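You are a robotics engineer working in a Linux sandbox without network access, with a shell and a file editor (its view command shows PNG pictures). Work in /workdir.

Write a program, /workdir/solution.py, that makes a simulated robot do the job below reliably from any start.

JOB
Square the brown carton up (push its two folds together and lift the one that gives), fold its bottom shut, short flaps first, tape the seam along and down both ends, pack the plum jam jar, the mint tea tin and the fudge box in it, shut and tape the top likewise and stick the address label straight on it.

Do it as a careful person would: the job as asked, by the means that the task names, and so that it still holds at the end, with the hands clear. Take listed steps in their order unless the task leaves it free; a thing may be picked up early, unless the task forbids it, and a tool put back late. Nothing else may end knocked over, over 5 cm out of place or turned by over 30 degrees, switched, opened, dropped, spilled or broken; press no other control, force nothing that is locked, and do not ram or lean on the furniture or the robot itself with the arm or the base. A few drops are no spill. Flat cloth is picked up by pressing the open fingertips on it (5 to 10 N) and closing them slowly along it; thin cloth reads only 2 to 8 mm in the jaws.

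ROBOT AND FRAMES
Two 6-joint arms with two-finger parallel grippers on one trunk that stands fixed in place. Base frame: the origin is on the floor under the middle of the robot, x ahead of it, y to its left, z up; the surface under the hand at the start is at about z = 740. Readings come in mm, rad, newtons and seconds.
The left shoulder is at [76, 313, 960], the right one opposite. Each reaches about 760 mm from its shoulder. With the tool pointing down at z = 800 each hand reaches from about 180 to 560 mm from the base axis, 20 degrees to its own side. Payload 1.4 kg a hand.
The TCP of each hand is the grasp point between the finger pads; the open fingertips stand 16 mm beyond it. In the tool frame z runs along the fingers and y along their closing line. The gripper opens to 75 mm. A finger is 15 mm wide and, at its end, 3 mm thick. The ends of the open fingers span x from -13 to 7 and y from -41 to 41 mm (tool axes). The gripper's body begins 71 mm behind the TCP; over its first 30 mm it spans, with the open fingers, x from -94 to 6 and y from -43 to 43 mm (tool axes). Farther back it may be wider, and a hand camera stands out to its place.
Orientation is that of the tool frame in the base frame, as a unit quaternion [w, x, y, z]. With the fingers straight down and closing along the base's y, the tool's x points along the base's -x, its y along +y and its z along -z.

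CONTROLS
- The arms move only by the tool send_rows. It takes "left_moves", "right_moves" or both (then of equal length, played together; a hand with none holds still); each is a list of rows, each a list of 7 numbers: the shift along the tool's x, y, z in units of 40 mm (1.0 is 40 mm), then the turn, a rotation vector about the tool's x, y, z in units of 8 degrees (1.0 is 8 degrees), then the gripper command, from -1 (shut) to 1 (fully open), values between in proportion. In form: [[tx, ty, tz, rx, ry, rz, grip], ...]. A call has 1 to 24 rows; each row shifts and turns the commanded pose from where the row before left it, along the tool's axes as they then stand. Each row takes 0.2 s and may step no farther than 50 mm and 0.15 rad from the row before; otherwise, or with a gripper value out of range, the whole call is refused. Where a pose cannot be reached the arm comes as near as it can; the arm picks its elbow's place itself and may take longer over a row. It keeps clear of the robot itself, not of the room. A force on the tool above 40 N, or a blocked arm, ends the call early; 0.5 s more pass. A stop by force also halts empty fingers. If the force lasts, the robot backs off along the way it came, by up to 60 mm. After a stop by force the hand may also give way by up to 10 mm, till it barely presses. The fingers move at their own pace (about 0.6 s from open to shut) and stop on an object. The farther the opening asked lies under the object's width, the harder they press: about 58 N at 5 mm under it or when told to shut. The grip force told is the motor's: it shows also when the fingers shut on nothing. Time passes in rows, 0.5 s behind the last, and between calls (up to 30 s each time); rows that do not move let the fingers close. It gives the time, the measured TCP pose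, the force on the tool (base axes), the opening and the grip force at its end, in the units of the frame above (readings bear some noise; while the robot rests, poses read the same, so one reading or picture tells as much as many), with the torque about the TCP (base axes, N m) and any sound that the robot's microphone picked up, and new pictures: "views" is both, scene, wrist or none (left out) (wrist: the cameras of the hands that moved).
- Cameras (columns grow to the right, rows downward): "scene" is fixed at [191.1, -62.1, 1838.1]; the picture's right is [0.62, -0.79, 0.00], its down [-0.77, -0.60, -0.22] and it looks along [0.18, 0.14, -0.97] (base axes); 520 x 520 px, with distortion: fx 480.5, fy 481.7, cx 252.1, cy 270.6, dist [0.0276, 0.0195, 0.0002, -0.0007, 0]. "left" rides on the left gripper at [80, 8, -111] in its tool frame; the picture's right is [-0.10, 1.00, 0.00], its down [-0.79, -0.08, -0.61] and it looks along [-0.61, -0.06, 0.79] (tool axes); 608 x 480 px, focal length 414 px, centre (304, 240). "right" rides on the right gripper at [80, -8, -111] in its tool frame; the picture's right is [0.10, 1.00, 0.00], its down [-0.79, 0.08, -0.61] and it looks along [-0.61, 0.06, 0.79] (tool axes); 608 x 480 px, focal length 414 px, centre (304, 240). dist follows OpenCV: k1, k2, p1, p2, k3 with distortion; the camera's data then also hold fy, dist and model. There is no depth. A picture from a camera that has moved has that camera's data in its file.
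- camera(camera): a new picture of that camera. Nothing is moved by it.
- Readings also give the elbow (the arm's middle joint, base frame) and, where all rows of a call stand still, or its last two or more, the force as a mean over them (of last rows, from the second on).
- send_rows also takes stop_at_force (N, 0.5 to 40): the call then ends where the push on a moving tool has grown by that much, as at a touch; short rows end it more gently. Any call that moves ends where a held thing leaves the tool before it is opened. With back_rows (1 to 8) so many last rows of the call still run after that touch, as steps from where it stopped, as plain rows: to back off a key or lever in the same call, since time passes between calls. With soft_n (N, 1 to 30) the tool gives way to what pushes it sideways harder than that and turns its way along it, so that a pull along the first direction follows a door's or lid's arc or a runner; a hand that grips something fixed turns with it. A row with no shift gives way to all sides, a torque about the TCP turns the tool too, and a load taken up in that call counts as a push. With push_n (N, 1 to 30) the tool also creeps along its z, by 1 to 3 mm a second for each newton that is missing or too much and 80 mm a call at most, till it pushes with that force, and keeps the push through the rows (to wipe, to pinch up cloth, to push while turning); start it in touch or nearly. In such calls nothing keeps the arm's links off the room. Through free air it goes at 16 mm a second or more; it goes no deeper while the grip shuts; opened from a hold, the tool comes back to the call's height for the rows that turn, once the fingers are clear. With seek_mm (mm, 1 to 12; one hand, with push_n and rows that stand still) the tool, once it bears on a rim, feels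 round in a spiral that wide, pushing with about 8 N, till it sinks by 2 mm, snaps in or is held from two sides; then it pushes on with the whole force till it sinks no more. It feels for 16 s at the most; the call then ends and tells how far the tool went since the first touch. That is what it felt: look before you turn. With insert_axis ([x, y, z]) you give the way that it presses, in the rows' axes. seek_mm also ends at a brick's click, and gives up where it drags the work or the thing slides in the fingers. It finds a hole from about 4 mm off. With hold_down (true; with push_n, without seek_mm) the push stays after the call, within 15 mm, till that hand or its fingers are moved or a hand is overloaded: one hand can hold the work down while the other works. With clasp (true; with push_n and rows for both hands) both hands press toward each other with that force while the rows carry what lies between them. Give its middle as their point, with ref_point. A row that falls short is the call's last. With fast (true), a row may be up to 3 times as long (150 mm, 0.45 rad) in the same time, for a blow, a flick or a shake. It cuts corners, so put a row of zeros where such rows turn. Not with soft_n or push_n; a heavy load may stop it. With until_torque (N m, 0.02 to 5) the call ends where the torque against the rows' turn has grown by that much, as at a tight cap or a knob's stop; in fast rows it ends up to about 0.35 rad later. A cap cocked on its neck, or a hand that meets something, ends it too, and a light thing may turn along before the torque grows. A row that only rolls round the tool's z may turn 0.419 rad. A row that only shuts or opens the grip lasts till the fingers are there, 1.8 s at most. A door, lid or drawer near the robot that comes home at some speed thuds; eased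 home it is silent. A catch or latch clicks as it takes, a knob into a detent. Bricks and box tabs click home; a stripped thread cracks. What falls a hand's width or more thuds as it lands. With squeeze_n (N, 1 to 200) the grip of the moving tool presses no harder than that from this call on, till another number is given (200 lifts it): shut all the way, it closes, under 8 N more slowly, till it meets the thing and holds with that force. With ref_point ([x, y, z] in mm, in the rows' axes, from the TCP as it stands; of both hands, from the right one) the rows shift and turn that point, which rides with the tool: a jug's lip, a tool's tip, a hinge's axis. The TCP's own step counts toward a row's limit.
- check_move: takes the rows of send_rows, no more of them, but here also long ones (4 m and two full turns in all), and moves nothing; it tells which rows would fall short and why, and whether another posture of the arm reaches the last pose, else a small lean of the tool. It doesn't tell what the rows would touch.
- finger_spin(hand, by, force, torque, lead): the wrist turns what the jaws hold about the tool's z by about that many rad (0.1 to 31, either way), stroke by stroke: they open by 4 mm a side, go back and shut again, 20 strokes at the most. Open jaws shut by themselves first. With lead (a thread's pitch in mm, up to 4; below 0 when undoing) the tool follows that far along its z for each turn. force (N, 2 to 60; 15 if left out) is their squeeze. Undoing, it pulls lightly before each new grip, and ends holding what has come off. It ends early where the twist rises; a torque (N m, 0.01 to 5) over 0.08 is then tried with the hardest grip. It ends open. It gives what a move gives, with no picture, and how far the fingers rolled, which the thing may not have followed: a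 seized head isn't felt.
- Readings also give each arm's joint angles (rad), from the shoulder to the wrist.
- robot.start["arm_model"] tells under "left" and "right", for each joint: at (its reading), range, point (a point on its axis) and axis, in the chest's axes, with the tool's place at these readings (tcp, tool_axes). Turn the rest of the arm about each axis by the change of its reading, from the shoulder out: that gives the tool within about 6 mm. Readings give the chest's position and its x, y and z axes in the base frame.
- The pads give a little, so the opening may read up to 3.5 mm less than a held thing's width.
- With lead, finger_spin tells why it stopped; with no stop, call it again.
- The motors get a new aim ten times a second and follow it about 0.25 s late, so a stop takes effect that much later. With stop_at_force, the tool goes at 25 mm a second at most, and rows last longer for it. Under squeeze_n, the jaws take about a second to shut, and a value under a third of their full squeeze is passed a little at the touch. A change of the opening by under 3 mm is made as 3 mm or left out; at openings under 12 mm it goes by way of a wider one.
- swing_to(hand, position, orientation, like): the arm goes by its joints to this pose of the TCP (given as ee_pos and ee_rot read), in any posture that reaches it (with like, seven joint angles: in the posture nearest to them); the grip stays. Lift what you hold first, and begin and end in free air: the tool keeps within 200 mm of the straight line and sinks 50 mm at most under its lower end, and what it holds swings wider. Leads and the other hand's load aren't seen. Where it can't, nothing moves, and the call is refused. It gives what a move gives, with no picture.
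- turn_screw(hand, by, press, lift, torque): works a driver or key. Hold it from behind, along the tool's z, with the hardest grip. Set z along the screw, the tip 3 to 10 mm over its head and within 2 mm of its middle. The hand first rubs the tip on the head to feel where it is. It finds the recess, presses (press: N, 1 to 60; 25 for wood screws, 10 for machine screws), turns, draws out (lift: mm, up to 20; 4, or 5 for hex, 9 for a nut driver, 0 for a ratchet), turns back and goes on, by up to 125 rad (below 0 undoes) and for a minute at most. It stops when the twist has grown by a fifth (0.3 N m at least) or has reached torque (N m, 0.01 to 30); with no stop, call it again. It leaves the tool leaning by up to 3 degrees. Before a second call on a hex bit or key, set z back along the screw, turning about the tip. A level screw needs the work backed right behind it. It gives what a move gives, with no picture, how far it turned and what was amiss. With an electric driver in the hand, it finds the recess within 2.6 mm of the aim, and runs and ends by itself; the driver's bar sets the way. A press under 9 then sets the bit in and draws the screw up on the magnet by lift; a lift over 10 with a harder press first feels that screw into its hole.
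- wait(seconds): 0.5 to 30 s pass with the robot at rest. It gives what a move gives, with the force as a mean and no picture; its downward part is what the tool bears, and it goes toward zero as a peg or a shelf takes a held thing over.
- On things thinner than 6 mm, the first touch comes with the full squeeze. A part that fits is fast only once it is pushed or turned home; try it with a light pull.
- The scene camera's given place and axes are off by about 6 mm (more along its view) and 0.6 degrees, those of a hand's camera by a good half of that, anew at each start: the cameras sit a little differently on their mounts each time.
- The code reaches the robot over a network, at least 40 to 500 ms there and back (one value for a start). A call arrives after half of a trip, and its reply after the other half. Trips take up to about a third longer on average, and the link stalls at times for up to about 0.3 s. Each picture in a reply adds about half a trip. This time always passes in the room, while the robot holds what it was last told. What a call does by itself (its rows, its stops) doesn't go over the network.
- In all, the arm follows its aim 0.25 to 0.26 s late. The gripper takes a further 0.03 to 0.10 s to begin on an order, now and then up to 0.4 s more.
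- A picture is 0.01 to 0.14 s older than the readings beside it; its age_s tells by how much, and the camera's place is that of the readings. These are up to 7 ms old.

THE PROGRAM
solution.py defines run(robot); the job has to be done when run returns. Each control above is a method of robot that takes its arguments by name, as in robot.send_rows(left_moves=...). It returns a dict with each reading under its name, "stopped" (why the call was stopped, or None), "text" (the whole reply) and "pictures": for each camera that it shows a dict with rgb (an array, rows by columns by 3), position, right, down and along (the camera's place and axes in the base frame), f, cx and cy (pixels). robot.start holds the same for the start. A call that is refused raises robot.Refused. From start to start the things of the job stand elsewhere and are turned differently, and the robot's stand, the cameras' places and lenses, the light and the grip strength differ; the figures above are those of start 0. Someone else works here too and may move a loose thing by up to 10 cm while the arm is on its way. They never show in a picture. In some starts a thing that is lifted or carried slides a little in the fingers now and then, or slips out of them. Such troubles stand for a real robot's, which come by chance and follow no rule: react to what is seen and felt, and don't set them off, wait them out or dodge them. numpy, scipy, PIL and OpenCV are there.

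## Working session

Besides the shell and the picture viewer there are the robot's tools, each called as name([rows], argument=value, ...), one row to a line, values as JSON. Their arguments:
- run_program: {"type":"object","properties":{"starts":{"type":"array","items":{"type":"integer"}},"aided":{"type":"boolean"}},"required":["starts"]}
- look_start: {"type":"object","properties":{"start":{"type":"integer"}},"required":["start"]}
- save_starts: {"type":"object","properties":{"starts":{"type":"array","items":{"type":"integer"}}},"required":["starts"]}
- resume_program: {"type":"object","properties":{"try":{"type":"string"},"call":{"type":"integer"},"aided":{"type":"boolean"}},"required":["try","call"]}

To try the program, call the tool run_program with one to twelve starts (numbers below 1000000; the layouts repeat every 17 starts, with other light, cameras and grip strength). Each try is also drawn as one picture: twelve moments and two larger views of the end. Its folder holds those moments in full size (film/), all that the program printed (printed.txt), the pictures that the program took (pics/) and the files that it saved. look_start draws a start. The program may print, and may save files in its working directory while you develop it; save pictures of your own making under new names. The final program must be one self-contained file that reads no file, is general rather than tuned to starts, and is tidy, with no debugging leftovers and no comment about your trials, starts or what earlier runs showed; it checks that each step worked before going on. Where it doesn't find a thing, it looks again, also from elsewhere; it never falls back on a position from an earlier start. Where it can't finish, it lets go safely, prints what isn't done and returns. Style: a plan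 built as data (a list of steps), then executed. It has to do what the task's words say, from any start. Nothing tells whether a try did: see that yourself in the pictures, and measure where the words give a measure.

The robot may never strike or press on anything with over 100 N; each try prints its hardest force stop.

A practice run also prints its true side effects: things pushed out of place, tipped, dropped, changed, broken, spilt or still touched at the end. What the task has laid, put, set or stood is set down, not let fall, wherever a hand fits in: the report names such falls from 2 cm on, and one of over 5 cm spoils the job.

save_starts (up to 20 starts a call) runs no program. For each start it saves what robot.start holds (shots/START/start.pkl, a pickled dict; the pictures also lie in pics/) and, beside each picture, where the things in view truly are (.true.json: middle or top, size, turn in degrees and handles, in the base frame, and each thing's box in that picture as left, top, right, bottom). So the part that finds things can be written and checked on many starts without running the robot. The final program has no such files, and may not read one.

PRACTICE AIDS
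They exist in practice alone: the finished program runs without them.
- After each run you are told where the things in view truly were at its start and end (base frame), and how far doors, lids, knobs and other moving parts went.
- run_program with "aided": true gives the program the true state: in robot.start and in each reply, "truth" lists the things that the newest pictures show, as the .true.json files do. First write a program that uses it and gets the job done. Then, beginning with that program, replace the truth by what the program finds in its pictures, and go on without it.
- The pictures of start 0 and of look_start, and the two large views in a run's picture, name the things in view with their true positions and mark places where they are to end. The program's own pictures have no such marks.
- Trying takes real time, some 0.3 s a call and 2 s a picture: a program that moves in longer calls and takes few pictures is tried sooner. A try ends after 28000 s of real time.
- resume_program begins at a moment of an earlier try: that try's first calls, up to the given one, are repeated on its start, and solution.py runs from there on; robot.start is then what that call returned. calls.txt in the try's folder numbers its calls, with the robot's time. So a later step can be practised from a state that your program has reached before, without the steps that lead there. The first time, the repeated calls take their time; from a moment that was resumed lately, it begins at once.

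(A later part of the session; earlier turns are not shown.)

```bash
cd /workdir && cat src/flaps.py src/tape.py
```

```text
# ---------------------------------------------------------------- folding the flaps

FOLD_FORCE = np.array([(12.5, 9, 10.5), (8.5, 5.5, 3.8)] * 2)  # at 28, 55 and 85 degrees
FOLD_TO = vec(90, 104, 90, 104)
PUSH_RADIUS = vec(60, 56, 60, 56)
SPRING_BACK, SHUT = vec(14, 28, 42, 58), -5
STRADDLE, CREASE_DEPTH, CREASE_TO = 64.0, 34.0, 168.0
HALF_SHUT = 49.0
CATCH_ANGLE = 41.0  # from here on a long flap keeps the short ones down


def folded(carton, angles):
    """The carton with flaps at these angles; a short flap wedges it square as it goes in."""
    flaps = carton.flaps.copy()
    flaps[list(angles)] = list(angles.values())
    slack = np.clip((80 - flaps[[1, 3]].max()) / max(80 - carton.flaps[[1, 3]].max(), 1), 0.3, 1)
    return Carton(carton.T, 90 + (carton.shear - 90) * slack, flaps)


def pinches(along, slant, side, depth=22):
    """Grasps of a flap, in its frame."""
    return pose(np.c_[along, 0 * along - BOARD / 2, 0 * along + FLAP - depth], ry(slant) @ rz(side) @ FINGERS_DOWN)


def finger_edges(opening):
    """Both ends of each edge of the fingers' front parts, one finger after the other."""
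    end = np.array([(6.5, 0, 15.5), (6.5, 3, 15.5), (-5.5, 3, 15.5), (-5.5, 0, 15.5)]) + opening / 2 * Y
    root = np.array([(6.5, 0, -40), (6.5, 20, -40), (-57, 20, -40), (-57, 0, -40)]) + opening / 2 * Y
    edges = np.array([np.vstack([end, end]), np.vstack([np.roll(end, 1, 0), root])])
    return np.hstack([edges, edges * vec(1, -1, 1)])


def underside(R, opening, inward):
    """The fingers' lowest corner, and the height of their underside over it at every 2 mm inward from there."""
    edges = finger_edges(opening)
    toe = edges[0, (edges[0] @ R[:, 2, :, None])[..., 0].argmin(1)]
    a, b = (edges[:, None] - toe[:, None]) @ np.swapaxes(R, 1, 2)
    share = (np.arange(0, 25, 2)[:, None, None] - a @ inward) / ((b - a) @ inward + 1e-9)
    return toe, np.where(abs(share - 0.5) <= 0.501, a[..., 2] + share * (b - a)[..., 2], 99).min(-1).T


def plan_fold(job, hand, opening, carton, k, places=(-30, 0, 30), holder=None):
    """A hand's way with a flap: it bears down on the flap's edge, so that the table holds the carton, then on its face."""
    start = carton.flaps[k]
    angles = np.r_[start, start, start + (FOLD_TO[k] - start) * np.linspace(0, 1, 10) ** 1.2, FOLD_TO[k] - SPRING_BACK]
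    stages = [folded(carton, {k: a}) for a in angles]
    faces = np.array([c.frames()[4 + k] for c in stages])
    poses = tip_at(apply(faces[0], FLAP * Z), ATTITUDES)
    sink = give(hand, poses, Z) * FOLD_FORCE[k, 0]
    usable = (margin(ik(hand, poses)) > 0) & (sink < 90)
    if not usable.any():
        raise Failed(f"the {hand} hand does not reach the flap")
    attitudes = ATTITUDES[usable]
    toe, heights = underside(attitudes, opening, carton.frames()[k, :3, 1])
    slopes = np.minimum(np.degrees(np.arctan(np.diff(heights) / 2)), 90 - start)
    ledge = np.cumprod(slopes <= 40, 1)
    half = ledge.sum(1) // 2 * 2
    rating = (12 - half) / 6 + np.maximum((slopes * ledge).max(1) - 20, 0) / 20 + sink[usable] / 120
    tilt, along, n = grid((-20, 0, 20), places, np.flatnonzero((half >= 6) & (heights.min(1) > -0.1)))
    n = n.astype(int)
    R = np.stack([from_rotvec(np.outer(tilt * np.clip(a / 90, 0, 1), faces[0, :3, 0])) @ attitudes[n] for a in angles], 1)
    over, under = half[n, None], heights[n, half[n] // 2, None]
    on_face = np.clip((np.maximum.accumulate(angles) - 74) / (FOLD_TO[k] - 78), 0, 1) if start < 66 else np.ones(len(angles))
    radius = (FLAP - over * sin(angles) - under * cos(angles)) * (1 - on_face) + PUSH_RADIUS[k] * on_face
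    radius -= (np.maximum.accumulate(angles) - angles) / 8
    edges = np.linspace(*finger_edges(opening), 9).reshape(-1, 3)
    edges = (edges - toe[n, None])[:, None] @ (np.swapaxes(R, -1, -2) @ faces[:, :3, :3])
    stand_off = np.maximum(np.where(edges[..., 2] < FLAP - radius[..., None], edges[..., 1], 0).max(-1),
                           (over * cos(angles) - under * sin(angles)) * (1 - on_face))
    spots = np.stack(np.broadcast_arrays(along[:, None], -BOARD - stand_off, radius), -1)
    paths = faces @ pose(spots) @ turned(np.swapaxes(faces[:, :3, :3], 1, 2) @ R) @ pose(-toe[n, None])
    paths[:, :2] = shifted(paths[:, :2], np.outer((40, 8), Z))
    cost = rating[n] + abs(tilt) / 100 + abs(along) / 150 + stand_off[:, SHUT] / 12
    cost += np.sum(((stand_off < 0.5) & (angles < 68))[:, :SHUT], 1) / 2
    avoid = [c.shapes(but=(4 + k,) if k % 2 else (4, 5, 6, 7) if a > 60 else (4 + k, 5, 7)) for c, a in zip(stages, angles)]
    gone = body(OTHER[hand], PARKED, 0)
    others = [holder if a < CATCH_ANGLE + 10 and holder is not None else gone for a in np.maximum.accumulate(angles)]
    return hand, opening, job.best(hand, paths, opening, cost, want=10, avoid=avoid, others=others, but=("carton",)), angles


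def plan_crease(job, hand, carton, k):
    """The jaws go down astride a short wall, the inner finger taking the flap along, and pinch the fold."""
    def plan(tilt):
        along, slant, side = grid(range(-48, 49, 8), range(-50, 51, 5), (0, 180))
        R = rx(-tilt) @ ry(slant) @ rz(side) @ FINGERS_DOWN
        across = rx(-tilt) @ Y
        inner = np.array([(0, 44, 85), (0, 44, 42), (0, 36, -26), CREASE_DEPTH * vec(0, sin(CREASE_TO), cos(CREASE_TO))])
        narrow = max(inner[-1] @ across, 6) + 2 * BOARD
        way = inner - np.outer((STRADDLE, STRADDLE, STRADDLE, narrow - 2 * BOARD), across) / 2
        paths = carton.frames()[k] @ tip_at(way + HALF_DEPTH[k] * Z + along[:, None, None] * X, R[:, None])
        cost = abs(along) / 150 + abs(slant) / 100 + abs(tilt) / 40
        avoid = [carton.shapes(but=(k, 4 + k))] * 4
        return hand, narrow, job.best(hand, paths, STRADDLE - 10, cost, want=18, avoid=avoid, but=("arm", "carton"))

    return job.best_of(plan, zip(range(-8, 33, 8)))


def plan_hold_down(job, hand, carton, short, k, aside):
    """A fingertip's way to press a half open short flap down and to leave it under long flap k."""
    angles = np.linspace(carton.flaps[short], 94, 4)[[0, 0, 0, 1, 2, 3, 3, 3]]
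    faces = np.array([folded(carton, {short: a}).frames()[4 + short] for a in angles])
    along, n = grid((-36, -24, -12, 0, 12, 24, 36), np.flatnonzero(LEAN <= 60))
    R = ATTITUDES[n.astype(int), None]
    spots = carried(faces, np.c_[along, 0 * along - BOARD, 0 * along + 52]).swapaxes(0, 1)
    paths = touch_at(spots + np.outer((50, 8, 0, 0, 0, 0, 20, 35), Z), -faces[:, :3, 1], R)
    paths = paths @ pose(np.outer((25, 0, 0, 0, 0, 0, 10, 50), -Z))
    standing_by = carton.shapes(but=(4 + short,))
    coming = [folded(carton, {k: a}).shapes()[4 + k] for a in (30, 48, 65)]
    cost = abs(along) / 200 + aside * (1 - SIDE[hand] * R[:, 0, 1, 2])
    return job.best(hand, paths, 0, cost, want=20, avoid=[standing_by] * 5 + [standing_by + coming] * 3,
                    also=[[folded(carton, {short: a}).shapes()[4 + short]] for a in angles], but=("arm", "carton"))


def plan_first_long_flap(job, carton, short):
    def plan(aside, hand, k):
        hold = plan_hold_down(job, OTHER[hand], carton, short, k, aside)
        holder = body(OTHER[hand], ik(OTHER[hand], hold[[5, 7]]), 0).reshape(-1, 4)
        places = np.sign(carton.frames()[k, :3, 0] @ carton.frames()[short, :3, 1]) * vec(30, 55, 75)
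        return k, hold, job.best_of(lambda opening: plan_fold(job, hand, opening, folded(carton, {short: 90}), k, places, holder), zip((0, 30)))

    return job.best_of(plan, itertools.product((0.5, 2, 0), HANDS, (0, 2)), 4)


def press_flap(job, k, hand, opening, path, angles, pause=None):
    """Press a flap shut, harder where it resists; pause is called when it has come to CATCH_ANGLE."""
    job.travel(hand, path[0], opening)
    job.ease(**{hand: path[1]})
    forces = np.interp(angles, (28, 55, 85), FOLD_FORCE[k]) * np.clip((angles - angles[0] + 8) / (max(angles[0], 0) + 8), 0, 1)
    forces[SHUT + 1:] = forces[SHUT] * vec(0.5, 0.25, 0, 0)
    toe = finger_edges(opening)[0]
    toe = toe[apply(path[2], toe)[:, 2].argmin()]
    heights = carried(path[2:SHUT + 1], toe)[:, 2]
    first, middle = 2, max(np.abs(angles[:SHUT] - CATCH_ANGLE).argmin(), 2)
    for scale in (1, 1.2, 1.4):
        pressing = np.array([loaded(hand, T, -scale * force * Z) for T, force in zip(path, forces)])
        job.move(step=7, hold=1, **{hand: pressing[first:middle + 1]})
        first, reached = middle, np.interp(-apply(job.arms[hand].pose, toe)[2], -heights, angles[2:SHUT + 1])
        if reached > CATCH_ANGLE - 10:
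            break
    if reached < CATCH_ANGLE - 22:
        job.move(step=10, **{hand: [*pressing[middle:1:-1], path[1], path[0]]})
        raise Failed("the flap does not give")
    if pause:
        pause()
    job.move(step=6, hold=1, **{hand: pressing[middle + 1:SHUT + 1]})
    job.expect(folded(job.carton, {k: HALF_SHUT}))
    return [*pressing[SHUT + 1:], shifted(path[-1], 60 * Z)]


def fold_flap(job, k):
    fold = job.best_of(lambda *how: plan_fold(job, *how, job.carton, k), itertools.product(HANDS, (0, 30)))
    job.park(OTHER[fold[0]])
    job.move(step=12, **{fold[0]: press_flap(job, k, *fold)})


def fold_first_long_flap(job, short):
    """A short flap springs half open, so one hand holds it down until a long one has come over it."""
    k, hold, fold = plan_first_long_flap(job, job.carton, short)
    holder = OTHER[fold[0]]

    def let_go():
        job.move(step=14, **{holder: hold[-2:]})
        job.things["carton"] += folded(job.carton, {k: CATCH_ANGLE + 10}).shapes()[4 + k:5 + k]
        job.park(holder)

    job.park(fold[0])
    job.travel(holder, hold[0], 0)
    job.ease(**{holder: hold[1]})
    job.move(step=7, hold=1, **{holder: [loaded(holder, T, -force * Z) for T, force in zip(hold[2:], (0, 1.3, 2.6, 4))]})
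    job.move(step=12, **{fold[0]: press_flap(job, k, *fold, let_go)})
    job.expect(folded(job.carton, {short: 84}))


def crease_flap(job, k):
    """A flap springs back by nearly half, so one that is pinched flat against its wall stays shut."""
    hand, narrow, path = job.best_of(lambda hand: plan_crease(job, hand, job.carton, k), zip(HANDS))
    job.park(OTHER[hand])
    job.travel(hand, path[0], STRADDLE)
    job.ease(**{hand: path[1]})
    job.move(step=8, hold=1, **{hand: loaded(hand, path[2], -2 * Z)})
    job.move(step=2, hold=1, opening=narrow, ramp=True, squeeze=200, **{hand: path[3]})
    job.move(step=2.5, hold=1, opening=STRADDLE, ramp=True, **{hand: path[2]})
    job.move(step=14, **{hand: path[0]})
    job.expect(folded(job.carton, {k: 88}))


def plan_spreading(job, carton, bend):
    """Each hand's way from within against the long flap on its side, and the direction in which it pushes."""
    ways = {}
    for hand, k in zip(HANDS, (2, 0) if carton.T[1, 1] > 0 else (0, 2)):
        stages = [folded(carton, {k: carton.flaps[k] + a}) for a in (12, 12, 0, -bend / 2, -bend)]
        faces = np.array([c.frames()[4 + k] for c in stages])
        along, n = grid((-40, 0, 40), np.flatnonzero(LEAN <= 50))
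        spots = carried(faces, np.c_[along, 0 * along, 0 * along + FLAP - 18]).swapaxes(0, 1)
        paths = touch_at(spots + np.outer((55, 0, 0, 0, 0), Z), faces[:, :3, 1], ATTITUDES[n.astype(int), None])
        other = body("left", ik("left", ways["left"][0]), 0).reshape(-1, 4) if ways else None
        ways[hand] = job.best(hand, paths, 0, abs(along) / 60, also=[c.shapes() for c in (carton, carton, *stages[2:])], other=other,
                              but=("carton",) if ways else ("arm", "carton")), -carton.frames()[k, :3, 1]
    return ways


def spread_long_flaps(job):
    """Bend both long flaps outward at once, so that the pushes cancel; one that leans in bars the short flaps' way."""
    lean = max(job.carton.flaps[[0, 2]].max(), 3)
    ways = plan_spreading(job, job.carton, 14 + 1.8 * lean)
    job.reach({h: P[0] for h, (P, _) in ways.items()}, 0)
    job.ease(**{h: P[1] for h, (P, _) in ways.items()})
    pushing = {h: loaded(h, P[2:], np.outer((0, 5, 6), out)) for h, (P, out) in ways.items()}
    job.move(step=6, hold=4, **pushing)
    job.move(step=10, **{h: [*pushing[h][1::-1], *P[1::-1]] for h, (P, _) in ways.items()})
    job.expect(folded(job.carton, {k: job.carton.flaps[k] - lean - 2 for k in (0, 2)}))

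# ---------------------------------------------------------------- taping

# The roller's way: along the seam, over it, the handle's slope, and the push along the seam and upward.
# It goes round the corners through the air, where under pressure the soft arm would throw it off;
# the strip breaks if more than 30 mm round a corner are left out.
UP_FIRST_END = np.array([(-151, -44, 78, 0, 0), (-136, -44, 78, 0, 0), (-128, -43, 78, 6.7, 0), (-128, -14, 78, 6.7, 0.7),
                         (-136, -10, 78, 0.3, 0.5)])
ONTO_TOP = np.array([(-138, 15, 78, 0, 0.5), (-108, 15, 78, 0.7, 0.3), (-106, 11, 78, 1, 0), (-104, 11, 78, 1.2, -6.2),
                     (-64, 11, 78, 1, -6.2)])
ALONG_TOP = np.array([(5, 11, 60, 0.8, -6), (70, 12, 42, 0.8, -6)])
OFF_TOP = np.array([(86, 12, 34, 0.8, -5), (107, 12, 34, 0.6, -3), (108, 14, 34, 0.5, 0), (135, 16, 34, 0.5, 0),
                    (135, -11, 34, 0, -0.7), (122, -11, 34, 0, -0.7)])
DOWN_LAST_END = np.array([(122, -13, 34, -5.6, -1.2), (122, -46, 34, -5.6, -1.8)])
PRESSED_ROLLER = 10.0
CUT = np.array([(122, -49, 46, -5.6, -1.5), (122, -51, 60, -5.6, -1.5), (125, -51, 60, 0, -0.5), (145, -48, 60, 0, 0)])


def seam_of(carton):
    """The frame on the shut flaps whose x runs along the seam, the way the tape is drawn: towards the robot."""
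    T = carton.T @ pose((HALF_DEPTH[0] + BOARD) * Z)
    return T if T[:2, 0] @ (T[:2, 3] - arm_base("right")[:2] * (1, 0.5)) < 0 else T @ turned(rz(180))


def gun_way(job, seam, keys):
    """The right hand's poses for a stretch of the roller's way, and the aims that give its push."""
    poses = gun_at(seam, *keys.T[:3]) @ inv(job.gun_in_hand)
    pushes = keys[:, 3:] @ seam[:3, (0, 2)].T
    return poses, loaded("right", poses, pushes, apply(job.gun_in_hand, ROLLER))


def gun_bulk(job, seam, *stretches):
    poses = np.vstack(gun_way(job, seam, np.vstack(stretches)))
    return body("right", ik("right", poses), 22, placed(job.gun_in_hand, GUN_BALLS)).reshape(-1, 4)


def plan_hold_shut(job, carton):
    """The left hand's way down onto both long flaps, a fingertip on each."""
    seam = seam_of(carton)
    along, lean, tilt, side = grid(range(30, 81, 10), range(-40, 61, 10), (-8, 0, 8), (0, 180))
    R = seam[:3, :3] @ rx(tilt) @ ry(lean) @ rz(side) @ FINGERS_DOWN
    paths = shifted(touch_at(apply(seam, along[:, None] * X), Z, R)[:, None], np.outer((110, 62, 0), Z))
    cost = abs(tilt) / 16 + np.maximum(give("left", paths[:, 2], Z) - 4, 0) / 3 + along / 150
    return job.best("left", paths, 66, cost, want=25, other=gun_bulk(job, seam, UP_FIRST_END[:3:2], ONTO_TOP[::4]), but=("carton",),
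                    push=np.outer((0, 0, 1), -3 * seam[:3, 0] - 13 * Z))


def plan_steadying(job, carton):
    """The left hand's way down onto the taped top, behind the gun."""
    seam = seam_of(carton)
    along, n = grid(range(-80, 21, 20), np.flatnonzero(LEAN <= 60))
    R = ATTITUDES[n.astype(int)]
    paths = shifted(touch_at(apply(seam, along[:, None] * X), Z, R)[:, None], np.outer((45, 0), Z))
    cost = np.maximum(give("left", paths[:, 1], Z) - 5, 0) / 2 + along / 300 + 0.3
    return job.best("left", paths, 0, cost, want=25, also=[folded(carton, {0: 90, 2: 90}).shapes()] * 2, but=("carton",),
                    other=gun_bulk(job, seam, ALONG_TOP[1:], OFF_TOP[3:4], DOWN_LAST_END[1:], CUT[1:2]), push=np.outer((0, 1), 1.5 * seam[:3, 0] - 13 * Z))


def plan_gun_run(job, carton):
    poses, aims = gun_way(job, seam_of(carton), np.vstack([UP_FIRST_END, ONTO_TOP, ALONG_TOP, OFF_TOP, DOWN_LAST_END, CUT]))
    job.best("right", poses[None], 22, want=25, but=("arm", "carton", "gun"), load=placed(job.gun_in_hand, GUN_BALLS))
    job.best("right", aims[None], 22, but=("arm", *job.things), want=1e-3, load=NOTHING)


def plan_taping(job, carton):
    plan_gun_run(job, carton)
    return plan_hold_shut(job, carton), plan_steadying(job, carton)


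def tape_seam(job):
    """Run the gun up one end, along the seam and down the other end, while the left hand holds the carton."""
    seam, job.strip_laid = seam_of(job.carton), False
    start = gun_way(job, seam, UP_FIRST_END)[0][0]
    job.travel("right", shifted(start, -30 * seam[:3, 0]))
    job.ease(right=shifted(start, -12 * seam[:3, 0]))
    job.arms["right"].weigh()
    see_gun_in_hand(job)
    hold, steady = plan_taping(job, job.carton)

    def roll(keys, higher=0.0):
        job.sounds = []
        job.move(step=7, turn=4, hold=1, right=gun_way(job, shifted(seam, higher * Z), keys)[1])
        return job.sounds[:]

    def brace(T, push):
        job.move(step=6, left=loaded("left", T, push * seam[:3, 0] - 13 * Z))

    job.travel("left", hold[0], 72)
    job.ease(left=hold[1])
    job.move(step=7, hold=1, opening=30, ramp=True, left=loaded("left", hold[2], -12 * Z))
    job.ease(right=gun_way(job, seam, UP_FIRST_END)[0][0])
    held = job.arms["left"].pose
    brace(held, -3)
    sounds = [roll(UP_FIRST_END)]
    brace(held, 0)
    sounds.append(roll(ONTO_TOP))
    job.move(step=10, left=shifted(held, 50 * Z))
    job.expect(folded(job.carton, {0: 90, 2: 90}))
    job.park("left")
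    sounds.append(roll(ALONG_TOP))
    higher = np.clip(apply(inv(seam) @ job.arms["right"].pose @ job.gun_in_hand, ROLLER)[2] - PRESSED_ROLLER, -8, 8)
    job.travel("left", steady[0], 0)
    job.move(step=8, left=steady[1])
    brace(steady[1], 1.5)
    sounds.append(roll(np.vstack([OFF_TOP, DOWN_LAST_END[:1]]), higher))
    sounds.append(roll(DOWN_LAST_END[1:], higher))
    roll(CUT, higher)
    job.move(step=10, left=[loaded("left", steady[1], -3 * Z), steady[0]])
    if any("snap" in heard for heard in sounds) or not all("rip" in sounds[k] for k in (0, 2, 4)):
        raise Failed("the strip did not run in one piece")
    job.strip_laid = True
```

```bash
cd /workdir && cat src/arm.py src/gun.py
```

```text
# ---------------------------------------------------------------- moving the arms

FRICTION_LAG = np.radians([0.25, 0.55, 0.54, 0.45, 0.42, 0.32])
ROWS_PER_CALL = 24
CAMERA_PLACE = vec(80, 0, -111)
SIGHT_ANGLE = 21.0
PARKED = vec(-0.52, -0.6, 2.0, 1.15, 0.87, -1.5)


class Arm:
    """One arm. Its aim and pose are true ones; its command is in terms of the motors' readings."""

    def __init__(self, hand, reply):
        self.hand = hand
        self.offset = np.zeros(6)
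        self.mount = np.eye(4)
        self.trim = np.zeros(6)
        self.opening = OPEN
        self.unload()
        self.read(reply)
        self.halt()

    def unload(self):
        self.holds, self.load, self.weight = None, NOTHING, (0.0, np.zeros(3))

    def read(self, reply):
        self.reading = np.array(reply[self.hand + "_joint angles"])[[0, 1, 3, 4, 5, 6]]
        self.width = reply[self.hand + "_grip_width"]

    def halt(self):
        """After a stop the command is about where the arm stands."""
        self.command, self.aim, self.unsure = fk(self.hand, self.reading), self.pose, True
        self.heading = np.zeros(6)

    def recalibrate(self, offset, mount, shift):
        aim, command = ik(self.hand, self.aim) - self.offset, ik(self.hand, self.command)
        self.offset, self.mount, BASE_SHIFT[self.hand] = offset, mount, shift
        self.aim, self.command = fk(self.hand, aim + offset), fk(self.hand, command)

    @property
    def q(self):
        return self.reading + self.offset

    @property
    def pose(self):
        return fk(self.hand, self.q)

    @property
    def tip(self):
        return apply(self.pose, TIP)

    def balls(self):
        return body(self.hand, self.q, self.width, self.load)

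    def effort(self, point=TIP):
        """The force that the arm exerts at a point of the tool, from how far it trails its aim."""
        arms = np.array([torques(self.hand, self.q, f, apply(self.pose, point)) for f in np.eye(3)]).T
        weight = 1 / (STIFFNESS * FRICTION_LAG)
        lag = ik(self.hand, self.aim) - self.q
        return np.linalg.lstsq(arms * weight[:, None], lag * STIFFNESS * weight, rcond=None)[0]

    def weigh(self):
        weight, middle = self.weight
        self.weight = weight + np.clip(self.effort(middle)[2], -weight / 2, weight / 2), middle

    def learn(self, share):
        """In free air, take a share of what the joints fall short into the coming commands."""
        short = ik(self.hand, self.aim) - self.q
        if np.abs(short).max() < 0.06:
            self.trim = np.clip(self.trim + share * short, -0.06, 0.06)

    def rows(self, aims, openings):
        """The rows that lead through the aims, leaning against the joints' friction."""
        rows = []
        for T, self.opening in zip(aims, openings):
            q = ik(self.hand, T)
            self.heading = np.clip(self.heading + (q - ik(self.hand, self.aim)) / 0.0015, -1, 1)
            sag = torques(self.hand, q, self.weight[0] * Z, apply(T, self.weight[1])) / STIFFNESS
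            order = q - self.offset + self.heading * FRICTION_LAG + self.trim + sag
            command = fk(self.hand, np.clip(order, LOW + 0.01, HIGH - 0.01))
            command = blend(self.command, command, 1 / max(*(gap(self.command, command) / vec(49, 8.5)), 1))
            D = inv(self.command) @ command
            rows.append([*(D[:3, 3] / 40).tolist(), *(rotvec(D[:3, :3]) / 8).tolist(), 2 * self.opening / OPEN - 1])
            self.command, self.aim = command, T
        return rows


class Body:
    """Both arms, the cameras, and what is known to stand in the way."""

    def __init__(self, robot):
        self.robot = robot
        self.arms = {h: Arm(h, robot.start) for h in HANDS}
        self.things = {"table": [TABLETOP]}
        self.rng = np.random.default_rng(0)
        self.worth, self.moves, self.sounds = 0.0, 0, []
        self.tints, self.scene_error = {}, np.eye(4)

    def call(self, name, **args):
        reply = getattr(self.robot, name)(**args)
        self.moves += name != "camera"
        self.sounds += re.findall(r"\w+", reply.get("heard") or "")
        if "left_joint angles" in reply:
            for arm in self.arms.values():
                arm.read(reply)
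        return reply

    def shapes(self, but=()):
        return TRUNK + [s for name, parts in self.things.items() if name not in but for s in parts]

    def move(self, step=25.0, turn=6.0, hold=0, opening=None, ramp=False, squeeze=None, **paths):
        """Lead one hand or both straight through their poses; with ramp the opening changes in step with them."""
        paths = {h: np.reshape(p, (-1, 4, 4)) for h, p in paths.items()}
        aims = {h: [self.arms[h].aim] for h in paths}
        for k in range(len(next(iter(paths.values())))):
            n = int(max(np.max(gap(aims[h][-1], paths[h][k]) / vec(step, turn)) for h in paths) - 1e-3) + 1
            for h in paths:
                aims[h] += [blend(aims[h][-1], paths[h][k], i / n) for i in range(1, n + 1)]
        openings = {}
        for h in paths:
            shares = np.minimum(np.arange(1, len(aims[h]) + hold) / (len(aims[h]) - 1 if ramp else 1), 1)
            openings[h] = self.arms[h].opening + shares * (0 if opening is None else opening - self.arms[h].opening)
            aims[h] = aims[h][1:] + aims[h][-1:] * hold
            if margin(ik(h, np.array(aims[h]))).min() < -0.1:
                raise Failed(f"the {h} arm cannot reach")
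        extra = {"squeeze_n": squeeze} if squeeze else {}
        done = 0
        while done < len(aims[h]):
            rows = {h + "_moves": self.arms[h].rows(aims[h][done:done + ROWS_PER_CALL], openings[h][done:].tolist()) for h in paths}
            reply, played = self.call("send_rows", **rows, **extra), ROWS_PER_CALL
            if reply["stopped"] or opening is None and "out of reach" in reply["text"]:
                for h in paths:
                    self.arms[h].halt()
                slipped = re.search(r"row (\d+).*left the tool", reply["stopped"] or "")
                if not slipped:
                    raise Failed(reply["stopped"] or "the arm fell short of its way")
                for arm in (self.arms[h] for h in paths if self.arms[h].holds):
                    what = arm.holds
                    self.lose(arm)
                    raise Failed(f"the {what} slipped out of the fingers")
                played = int(slipped[1])
            done += played

    def grasp(self, hand, narrowest, widest, what, away, squeeze=200):
        """Shut the hand on a thing of a known width; having missed it, open and go away."""
        arm, opening = self.arms[hand], self.arms[hand].opening
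        if not (can(self.grip, hand, 0, squeeze) and narrowest < arm.width < widest):
            self.release(hand, opening, away)
            raise Failed(f"the fingers missed the {what}")
        arm.holds = what
        self.things.pop(what, None)

    def holder(self, what):
        return next((hand for hand in HANDS if self.arms[hand].holds == what), None)

    def grip(self, hand, opening, squeeze=200):
        arm, before = self.arms[hand], np.inf
        self.move(opening=opening, squeeze=squeeze, hold=1, **{hand: arm.aim})
        while squeeze < 200 and arm.width < before - 1:
            before = arm.width
            self.call("wait", seconds=0.5)
        return arm.width

    def release(self, hand, opening, *away):
        """Open the hand and withdraw it. Opening under load shifts the command, so it is set anew afterwards."""
        arm = self.arms[hand]
        arm.unload()
        self.move(hold=1, **{hand: arm.aim})
        self.grip(hand, opening)
        self.move(step=20, **{hand: away})
        self.swing(hand, ik(hand, arm.aim))

    def ease(self, **goals):
        """In free air, go in stages, each of which makes up for what the one before fell short."""
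        starts = {h: self.arms[h].aim for h in goals}
        for share in (0.45, 0.75, 1):
            self.move(step=10, hold=1, **{h: blend(starts[h], T, share) for h, T in goals.items()})
            for h in goals:
                self.arms[h].learn(0.7)

    def swing(self, hand, q):
        """Go by the joints, which also makes the command exactly known."""
        arm = self.arms[hand]
        order = np.clip(q - arm.offset, LOW + 0.05, HIGH - 0.05)
        T = fk(hand, order)
        self.call("swing_to", hand=hand, position=(T[:3, 3] - BASE_SHIFT[hand]).tolist(),
                  like=np.insert(order, 2, 0).tolist(),
                  orientation=np.roll(Rotation.from_matrix(T[:3, :3]).as_quat(), 1).tolist())
        arm.command, arm.aim, arm.unsure = T, fk(hand, order + arm.offset), False

    def room(self, hand, q, opening, but=(), touching=(), holding=(), load=None, other=None, near=(), avoid=()):
        """The clearance of postures from the things, the other arm and the shapes to avoid.

        The fingers may be holding some things, and their tips touching some things and the shapes in near.
        """
        balls = body(hand, q, opening, self.arms[hand].load if load is None else load)
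        shapes = [*self.shapes((*but, *touching, *holding)), *avoid]
        arms = [] if "arm" in but else [Balls(bulky(self.arms[OTHER[hand]].balls() if other is None else other))]
        lean = balls[..., N_TIP:, :].copy()
        lean[..., :N_FINGER - N_TIP, 3] -= 9
        return np.min([clearance(balls, shapes), clearance(bulky(balls), arms),
                       clearance(lean, [*near, *(s for n in touching for s in self.things[n])]),
                       clearance(balls[..., N_FINGER:, :], [s for n in holding for s in self.things[n]])], 0)

    def travel(self, hand, T, opening=None, but=(), step=40.0):
        """Go to a pose by a free way."""
        arm = self.arms[hand]
        widths = {arm.width, arm.width if opening is None else opening}
        start = ik(hand, arm.aim)
        path = find_path(start, ik(hand, T),
                         lambda q: np.min([self.room(hand, q, w, but) for w in widths], 0) - 18, self.rng)
        q = np.vstack([between(a, b, 0.02)[1:] for a, b in zip(path, path[1:])])
        poses, aims = fk(hand, q), [arm.aim]
        for A, B in zip(poses, poses[1:]):
            if np.max(gap(aims[-1], B) / vec(step, step / 6)) > 1:
                aims.append(A)
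        self.move(step=42, turn=7, hold=1, opening=opening, **{hand: aims[1:] + [T]})
        if not arm.unsure:
            arm.learn(0.6)
        elif self.room(hand, arm.q, arm.width) > 15:
            self.swing(hand, ik(hand, T))

    def look(self, camera):
        """A picture of a hand's camera or of the scene's, placed where the camera truly is."""
        view = View(self.call("camera", camera=camera)["pictures"][camera])
        view.tint = self.tints.get(camera)
        if camera in HANDS:
            arm = self.arms[camera]
            view.hand, view.reading = camera, arm.reading
            view.held = inv(shifted(fk(camera, arm.reading), -BASE_SHIFT[camera])) @ view.T
            view.T = arm.pose @ view.held @ arm.mount
            view.mask_jaws(arm.width)
        else:
            view.T = self.scene_error @ view.T
            view.mask_points(apply(CHEST.T, LATTICE * CHEST.half))
        for hand in set(HANDS) - {camera}:
            view.mask_balls(body(hand, self.arms[hand].q, self.arms[hand].width))
        return view

    def choose(self, hand, paths, opening, cost=0.0, want=15.0, also=(), avoid=(), others=(), push=None, **how):
        """Of the paths (options by poses) the one that the arm does with most to spare, and its worth.

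        The worth is 0 less the cost where there is plenty of reach and room, and under -5 where either is lacking.
        For each pose, also may list shapes that only the fingertips are to touch, avoid those that nothing is to,
        and others where the other arm is then.
        The aims that make the hand push with a force have to keep off the robot itself, too.
        """
        q = ik(hand, paths)
        reach = margin(q - self.arms[hand].offset).min(-1)
        hope = np.minimum(reach, 0.3) / 0.3 - 1 - cost - 10 * (reach < 0.09)
        order, best = np.argsort(-hope), (None, -5.01)
        for part in np.array_split(order, len(order) // 250 + 1):
            worth = hope[part]
            for k in np.argsort(np.arange(q.shape[1])[::-1] % 3, kind="stable"):
                part, worth = part[worth > best[1]], worth[worth > best[1]]
                if len(part):
                    then = {name: values[k] for name, values in dict(near=also, avoid=avoid, other=others).items() if values}
                    room = self.room(hand, q[part, k], opening, **how, **then)
                    worth = np.minimum(worth, hope[part] + 2 * np.minimum(room, want) / want - 2 - 5 * (room < 0))
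            if len(part) and push is not None:
                aims = ik(hand, loaded(hand, paths[part], push))
                worth -= 6 * ((clearance(body(hand, aims, opening), TRUNK) < 8) | (margin(aims) < 0)).any(1)
            if len(part):
                best = max(best, (part[worth.argmax()], worth.max()), key=lambda option: option[1])
        return best

    def best(self, hand, paths, *args, **how):
        k, worth = self.choose(hand, paths, *args, **how) if len(paths) else (None, -9)
        if worth < -5:
            raise Failed(f"no room or reach for the {hand} hand")
        self.worth += worth
        return paths[k]

    def best_of(self, plan, options, enough=None):
        """Of the plans that can be made for the options (or of the first so many), the one with most to spare."""
        before, rated = self.worth, []
        for option in options:
            self.worth = before
            with contextlib.suppress(Failed):
                made = plan(*option)
                rated.append((self.worth, made))
            if len(rated) == enough:
                break
        if not rated:
            raise Failed("no room or reach for the hands")
        self.worth, made = max(rated, key=lambda option: option[0])
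        return made

    def best_place(self, places, plan, enough=12):
        return self.best_of(lambda *place: (plan(vec(*place)), vec(*place)), places, enough)[1]

    def feel_down(self, **poses):
        """Set the fingertips down from above their poses; gives the poses at the height where they landed."""
        self.ease(**{h: shifted(T, 8 * Z) for h, T in poses.items()})
        self.move(step=4, hold=1, **{h: [T, loaded(h, shifted(T, -2 * Z), -2.5 * Z, TOE)] for h, T in poses.items()})
        return {h: shifted(T, Z * (apply(self.arms[h].pose, TOE) - apply(T, TOE))) for h, T in poses.items()}

    def look_at(self, hand, target, distance, yaw=None, dip=55.0, roll=0.0, but=()):
        """A picture of the target from about that far, looking along yaw and down by dip."""
        opening = self.arms[hand].opening if self.arms[hand].holds else OPEN
        if yaw is None:
            yaw = bearing(target - arm_base(hand))
        far, turn, tilt, twist = grid((0.85, 1, 1.2), range(-60, 61, 15), range(-24, 25, 12), range(-60, 61, 30))
        R = down(yaw + turn, 90 - dip - tilt, roll + twist) @ ry(SIGHT_ANGLE)
        sight = down(yaw + turn, 90 - dip - tilt)[:, :, 2]
        eye = target - sight * (distance * far)[:, None]
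        poses = pose(eye - R @ CAMERA_PLACE, R)
        line = np.linspace(eye, target, 8, axis=1)[:, :-1]
        hidden = clearance(np.insert(line, 3, 50, -1), [Balls(self.arms[OTHER[hand]].balls())]) < 0
        cost = np.abs(turn) / 90 + np.abs(tilt) / 50 + np.abs(twist) / 100 + 2 * np.abs(far - 1) + 2 * hidden
        T, = self.best(hand, poses[:, None], opening, cost, want=35, but=but)
        self.travel(hand, T, opening, but)
        return self.look(hand)

    def park(self, hand):
        """Take a hand out of the way, to where its camera still sees the work."""
        if np.abs(self.arms[hand].q - PARKED).max() > 0.06 or self.arms[hand].opening:
            self.travel(hand, fk(hand, PARKED), 0)

    def reach(self, poses, opening):
        """Bring both hands to their poses, first the one whose way is free."""
        openings = opening if isinstance(opening, dict) else dict.fromkeys(poses, opening)
        try:
            for hand, T in poses.items():
                self.travel(hand, T, openings[hand])
        except Blocked:
            self.park(list(poses)[-1])
            for hand, T in poses.items():
                self.travel(hand, T, openings[hand])

    def need_room(self, boxes, spare, weight=1.0):
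        points = np.vstack([apply(b.T, LATTICE * b.half) for b in boxes])
        room = clearance(np.c_[points, np.zeros(len(points))], self.shapes(("table", "carton")))
        if room < spare:
            raise Failed("no room for the carton")
        self.worth += weight * (min(room, 40) / 40 - 1)

    def on_table(self, points):
        """How far inside the table's edge the points lie."""
        return np.array([cv2.pointPolygonTest(self.table, (p[0], p[1]), True) for p in points])

    def need_table(self, *points):
        if self.on_table(points).min() < 12:
            raise Failed("too near the table's edge")

# ---------------------------------------------------------------- the tape gun

# The gun's frame: origin in the handle's middle, x towards the roll, y to its upper side, z up as it lies.
ROLL, ROLLER = vec(130, 25, 0), vec(235, -34, 0)
GUN_LEVEL = TABLE + 29
GUN_WEIGHT, GUN_MIDDLE = 4.0, vec(110, 0, -5)
GUN_BALLS = np.array([(x, 0, 0, 14) for x in range(-48, 60, 20)]
                     + [(*(ROLL + p), 15) for z in (-14, 14) for p in circle(40, z, 10)]
                     + [(*(ROLLER + (x, y, z)), 12) for x, y in ((0, 0), (-10, 14), (-37, 8), (-65, 10)) for z in (-17, 17)])
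TAPING_GRASP = pose((38, 0, -6), down(0, 10, 180))
GUN_AS_TAKEN = inv(TAPING_GRASP) @ pose((5, 0, 4.5))  # the pads draw the handle in a little


def lying_gun(place):
    return flat(*place, GUN_LEVEL)


def pick_and_place(starts, ends, lift):
    """Hand poses for moving a thing: before the grasp, at it, lifted, over the goal, at it, and withdrawn."""
    return np.stack([starts @ pose(-60 * Z), starts, shifted(starts, lift * Z), shifted(ends, lift * Z), ends,
                     ends @ pose(-60 * Z)], -3)


def plan_gun_shift(job, start, goal):
    A, B = lying_gun(start), lying_gun(goal)
    room = clearance(np.array([placed(blend(A, B, s), GUN_BALLS) for s in np.linspace(0, 1, 6)]), job.shapes(("gun", "table")))
    if room[1:].min() < min(room[0], 12) or room[-1] < 12:
        raise Failed("no room for the tape gun")
    job.need_table(*apply(B, [ROLL + 30 * X, ROLL - 50 * Y, ROLL - 50 * X, ROLLER]))
    lean, tilt = grid(range(-20, 51, 10), (0, 3, 6))
    spots = np.outer(np.minimum(1.2 * lean - 2, 22), X) - 4 * Z  # upright fingers have to keep farther from the roll
    grasps, cost = np.r_[pose(spots, rx(tilt) @ down(0, lean)), [TAPING_GRASP]], np.r_[np.maximum(20 - lean, 0) / 40 + tilt / 6, 1.5]
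    return job.best("right", pick_and_place(A @ grasps, B @ grasps, 14), 55, cost, but=("gun", "arm"), touching=("table",))


def plan_gun_grasp(job, place):
    T = lying_gun(place) @ TAPING_GRASP
    return job.best("right", np.array([[T @ pose(-60 * Z), T, shifted(T, 110 * Z)]]), 55, but=("gun", "arm"), touching=("table",))


def gun_spots(home):
    """Places near the gun's own where it may be taken the other way round, as taping needs."""
    spots = home + grid(range(-60, 141, 20), range(-120, 61, 20), range(20, 91, 10)).T
    reach = margin(ik("right", lying_gun(spots.T) @ TAPING_GRASP))
    return spots[np.argsort(norm((spots - home) * (1, 1, 2)) / 400 - np.minimum(reach, 0.3) / 0.15)][:300]


def plan_gun_way(job, start, goals, purpose):
    """The places by which the gun gets to a goal that serves the purpose; it may have to be grasped anew on the way."""
    def plan(*way):
        for here, there in zip((start, *way), way):
            plan_gun_shift(job, here, there)
        purpose(job, way[-1])
        return way

    with contextlib.suppress(Failed):
        return job.best_of(plan, goals[:, None], 6)
    goal = job.best_place(goals, lambda goal: (purpose(job, goal), plan_gun_shift(job, goal, goal)), 3)
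    stops = start + nearest(grid(range(-200, 201, 40), range(-200, 201, 40), range(-90, 91, 30)).T, wrap(goal - start, vec(9e3, 9e3, 360)) / 2)
    return job.best_of(plan, ((stop, goal) for stop in stops[:300]), 4)


def take_handle(job, above, T):
    if job.gun_home is None:
        job.gun_home = job.places["gun"]
    job.ease(right=T)
    job.grasp("right", 15, 27, "gun", above)
    job.arms["right"].weight = GUN_WEIGHT, apply(inv(T) @ lying_gun(job.places["gun"]), GUN_MIDDLE)


def leave_handle(job, T, place):
    job.move(step=8, hold=1, right=T)
    job.release("right", 55, T @ pose(-60 * Z))
    job.put("gun", place)


def shift_gun(job, goal):
    path = approach(job, "right", "gun", 55, lambda: plan_gun_shift(job, job.places["gun"], goal))
    take_handle(job, *path[:2])
    job.move(step=12, turn=5, right=path[2:4])
    leave_handle(job, path[4], goal)


def put_gun_back(job):
    def near_home(job, place):
        job.worth -= norm(place - job.gun_home) / 30

    find(job, "gun")
    if not gun_is_home(job):
        homes = nearest(job.gun_home + grid((0, 12, 22, -12), (0, -12, -22, 12), (0,)).T, job.gun_home)
        for place in plan_gun_way(job, job.places["gun"], homes, near_home):
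            shift_gun(job, place)


def gun_is_home(job):
    off = inv(lying_gun(job.gun_home)) @ lying_gun(job.places["gun"])
    return abs(bearing(off[:, 0])) < 15 and max(norm(apply(off, p) - p) for p in (0 * X, GUN_MIDDLE)) < 38


def take_gun(job):
    find(job, "gun")
    if not can(plan_gun_grasp, job, job.places["gun"]):
        spots = gun_spots(job.places["gun"] if job.gun_home is None else job.gun_home)
        for place in plan_gun_way(job, job.places["gun"], spots, plan_gun_grasp):
            shift_gun(job, place)
    path = approach(job, "right", "gun", 55, lambda: plan_gun_grasp(job, job.places["gun"]))
    take_handle(job, *path[:2])
    job.gun_in_hand = GUN_AS_TAKEN
    job.arms["right"].load = placed(job.gun_in_hand, GUN_BALLS)
    job.move(step=15, hold=1, right=path[2])
    job.arms["right"].weigh()


def put_gun_down(job):
    T = lying_gun(job.places["gun"]) @ pose(4.5 * Z) @ inv(job.gun_in_hand)
    job.travel("right", shifted(T, 70 * Z))
    job.ease(right=shifted(T, 12 * Z))
    leave_handle(job, T, job.places["gun"])


def gun_at(seam, x, z, steep):
    """The gun with its roller at x along the seam and z over it, and its handle raised by steep."""
    R = ry(-np.asarray(steep, float)) @ np.column_stack([-X, Z, Y])
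    return seam @ pose(np.stack(np.broadcast_arrays(x, 0, z), -1) - R @ ROLLER, R)
```

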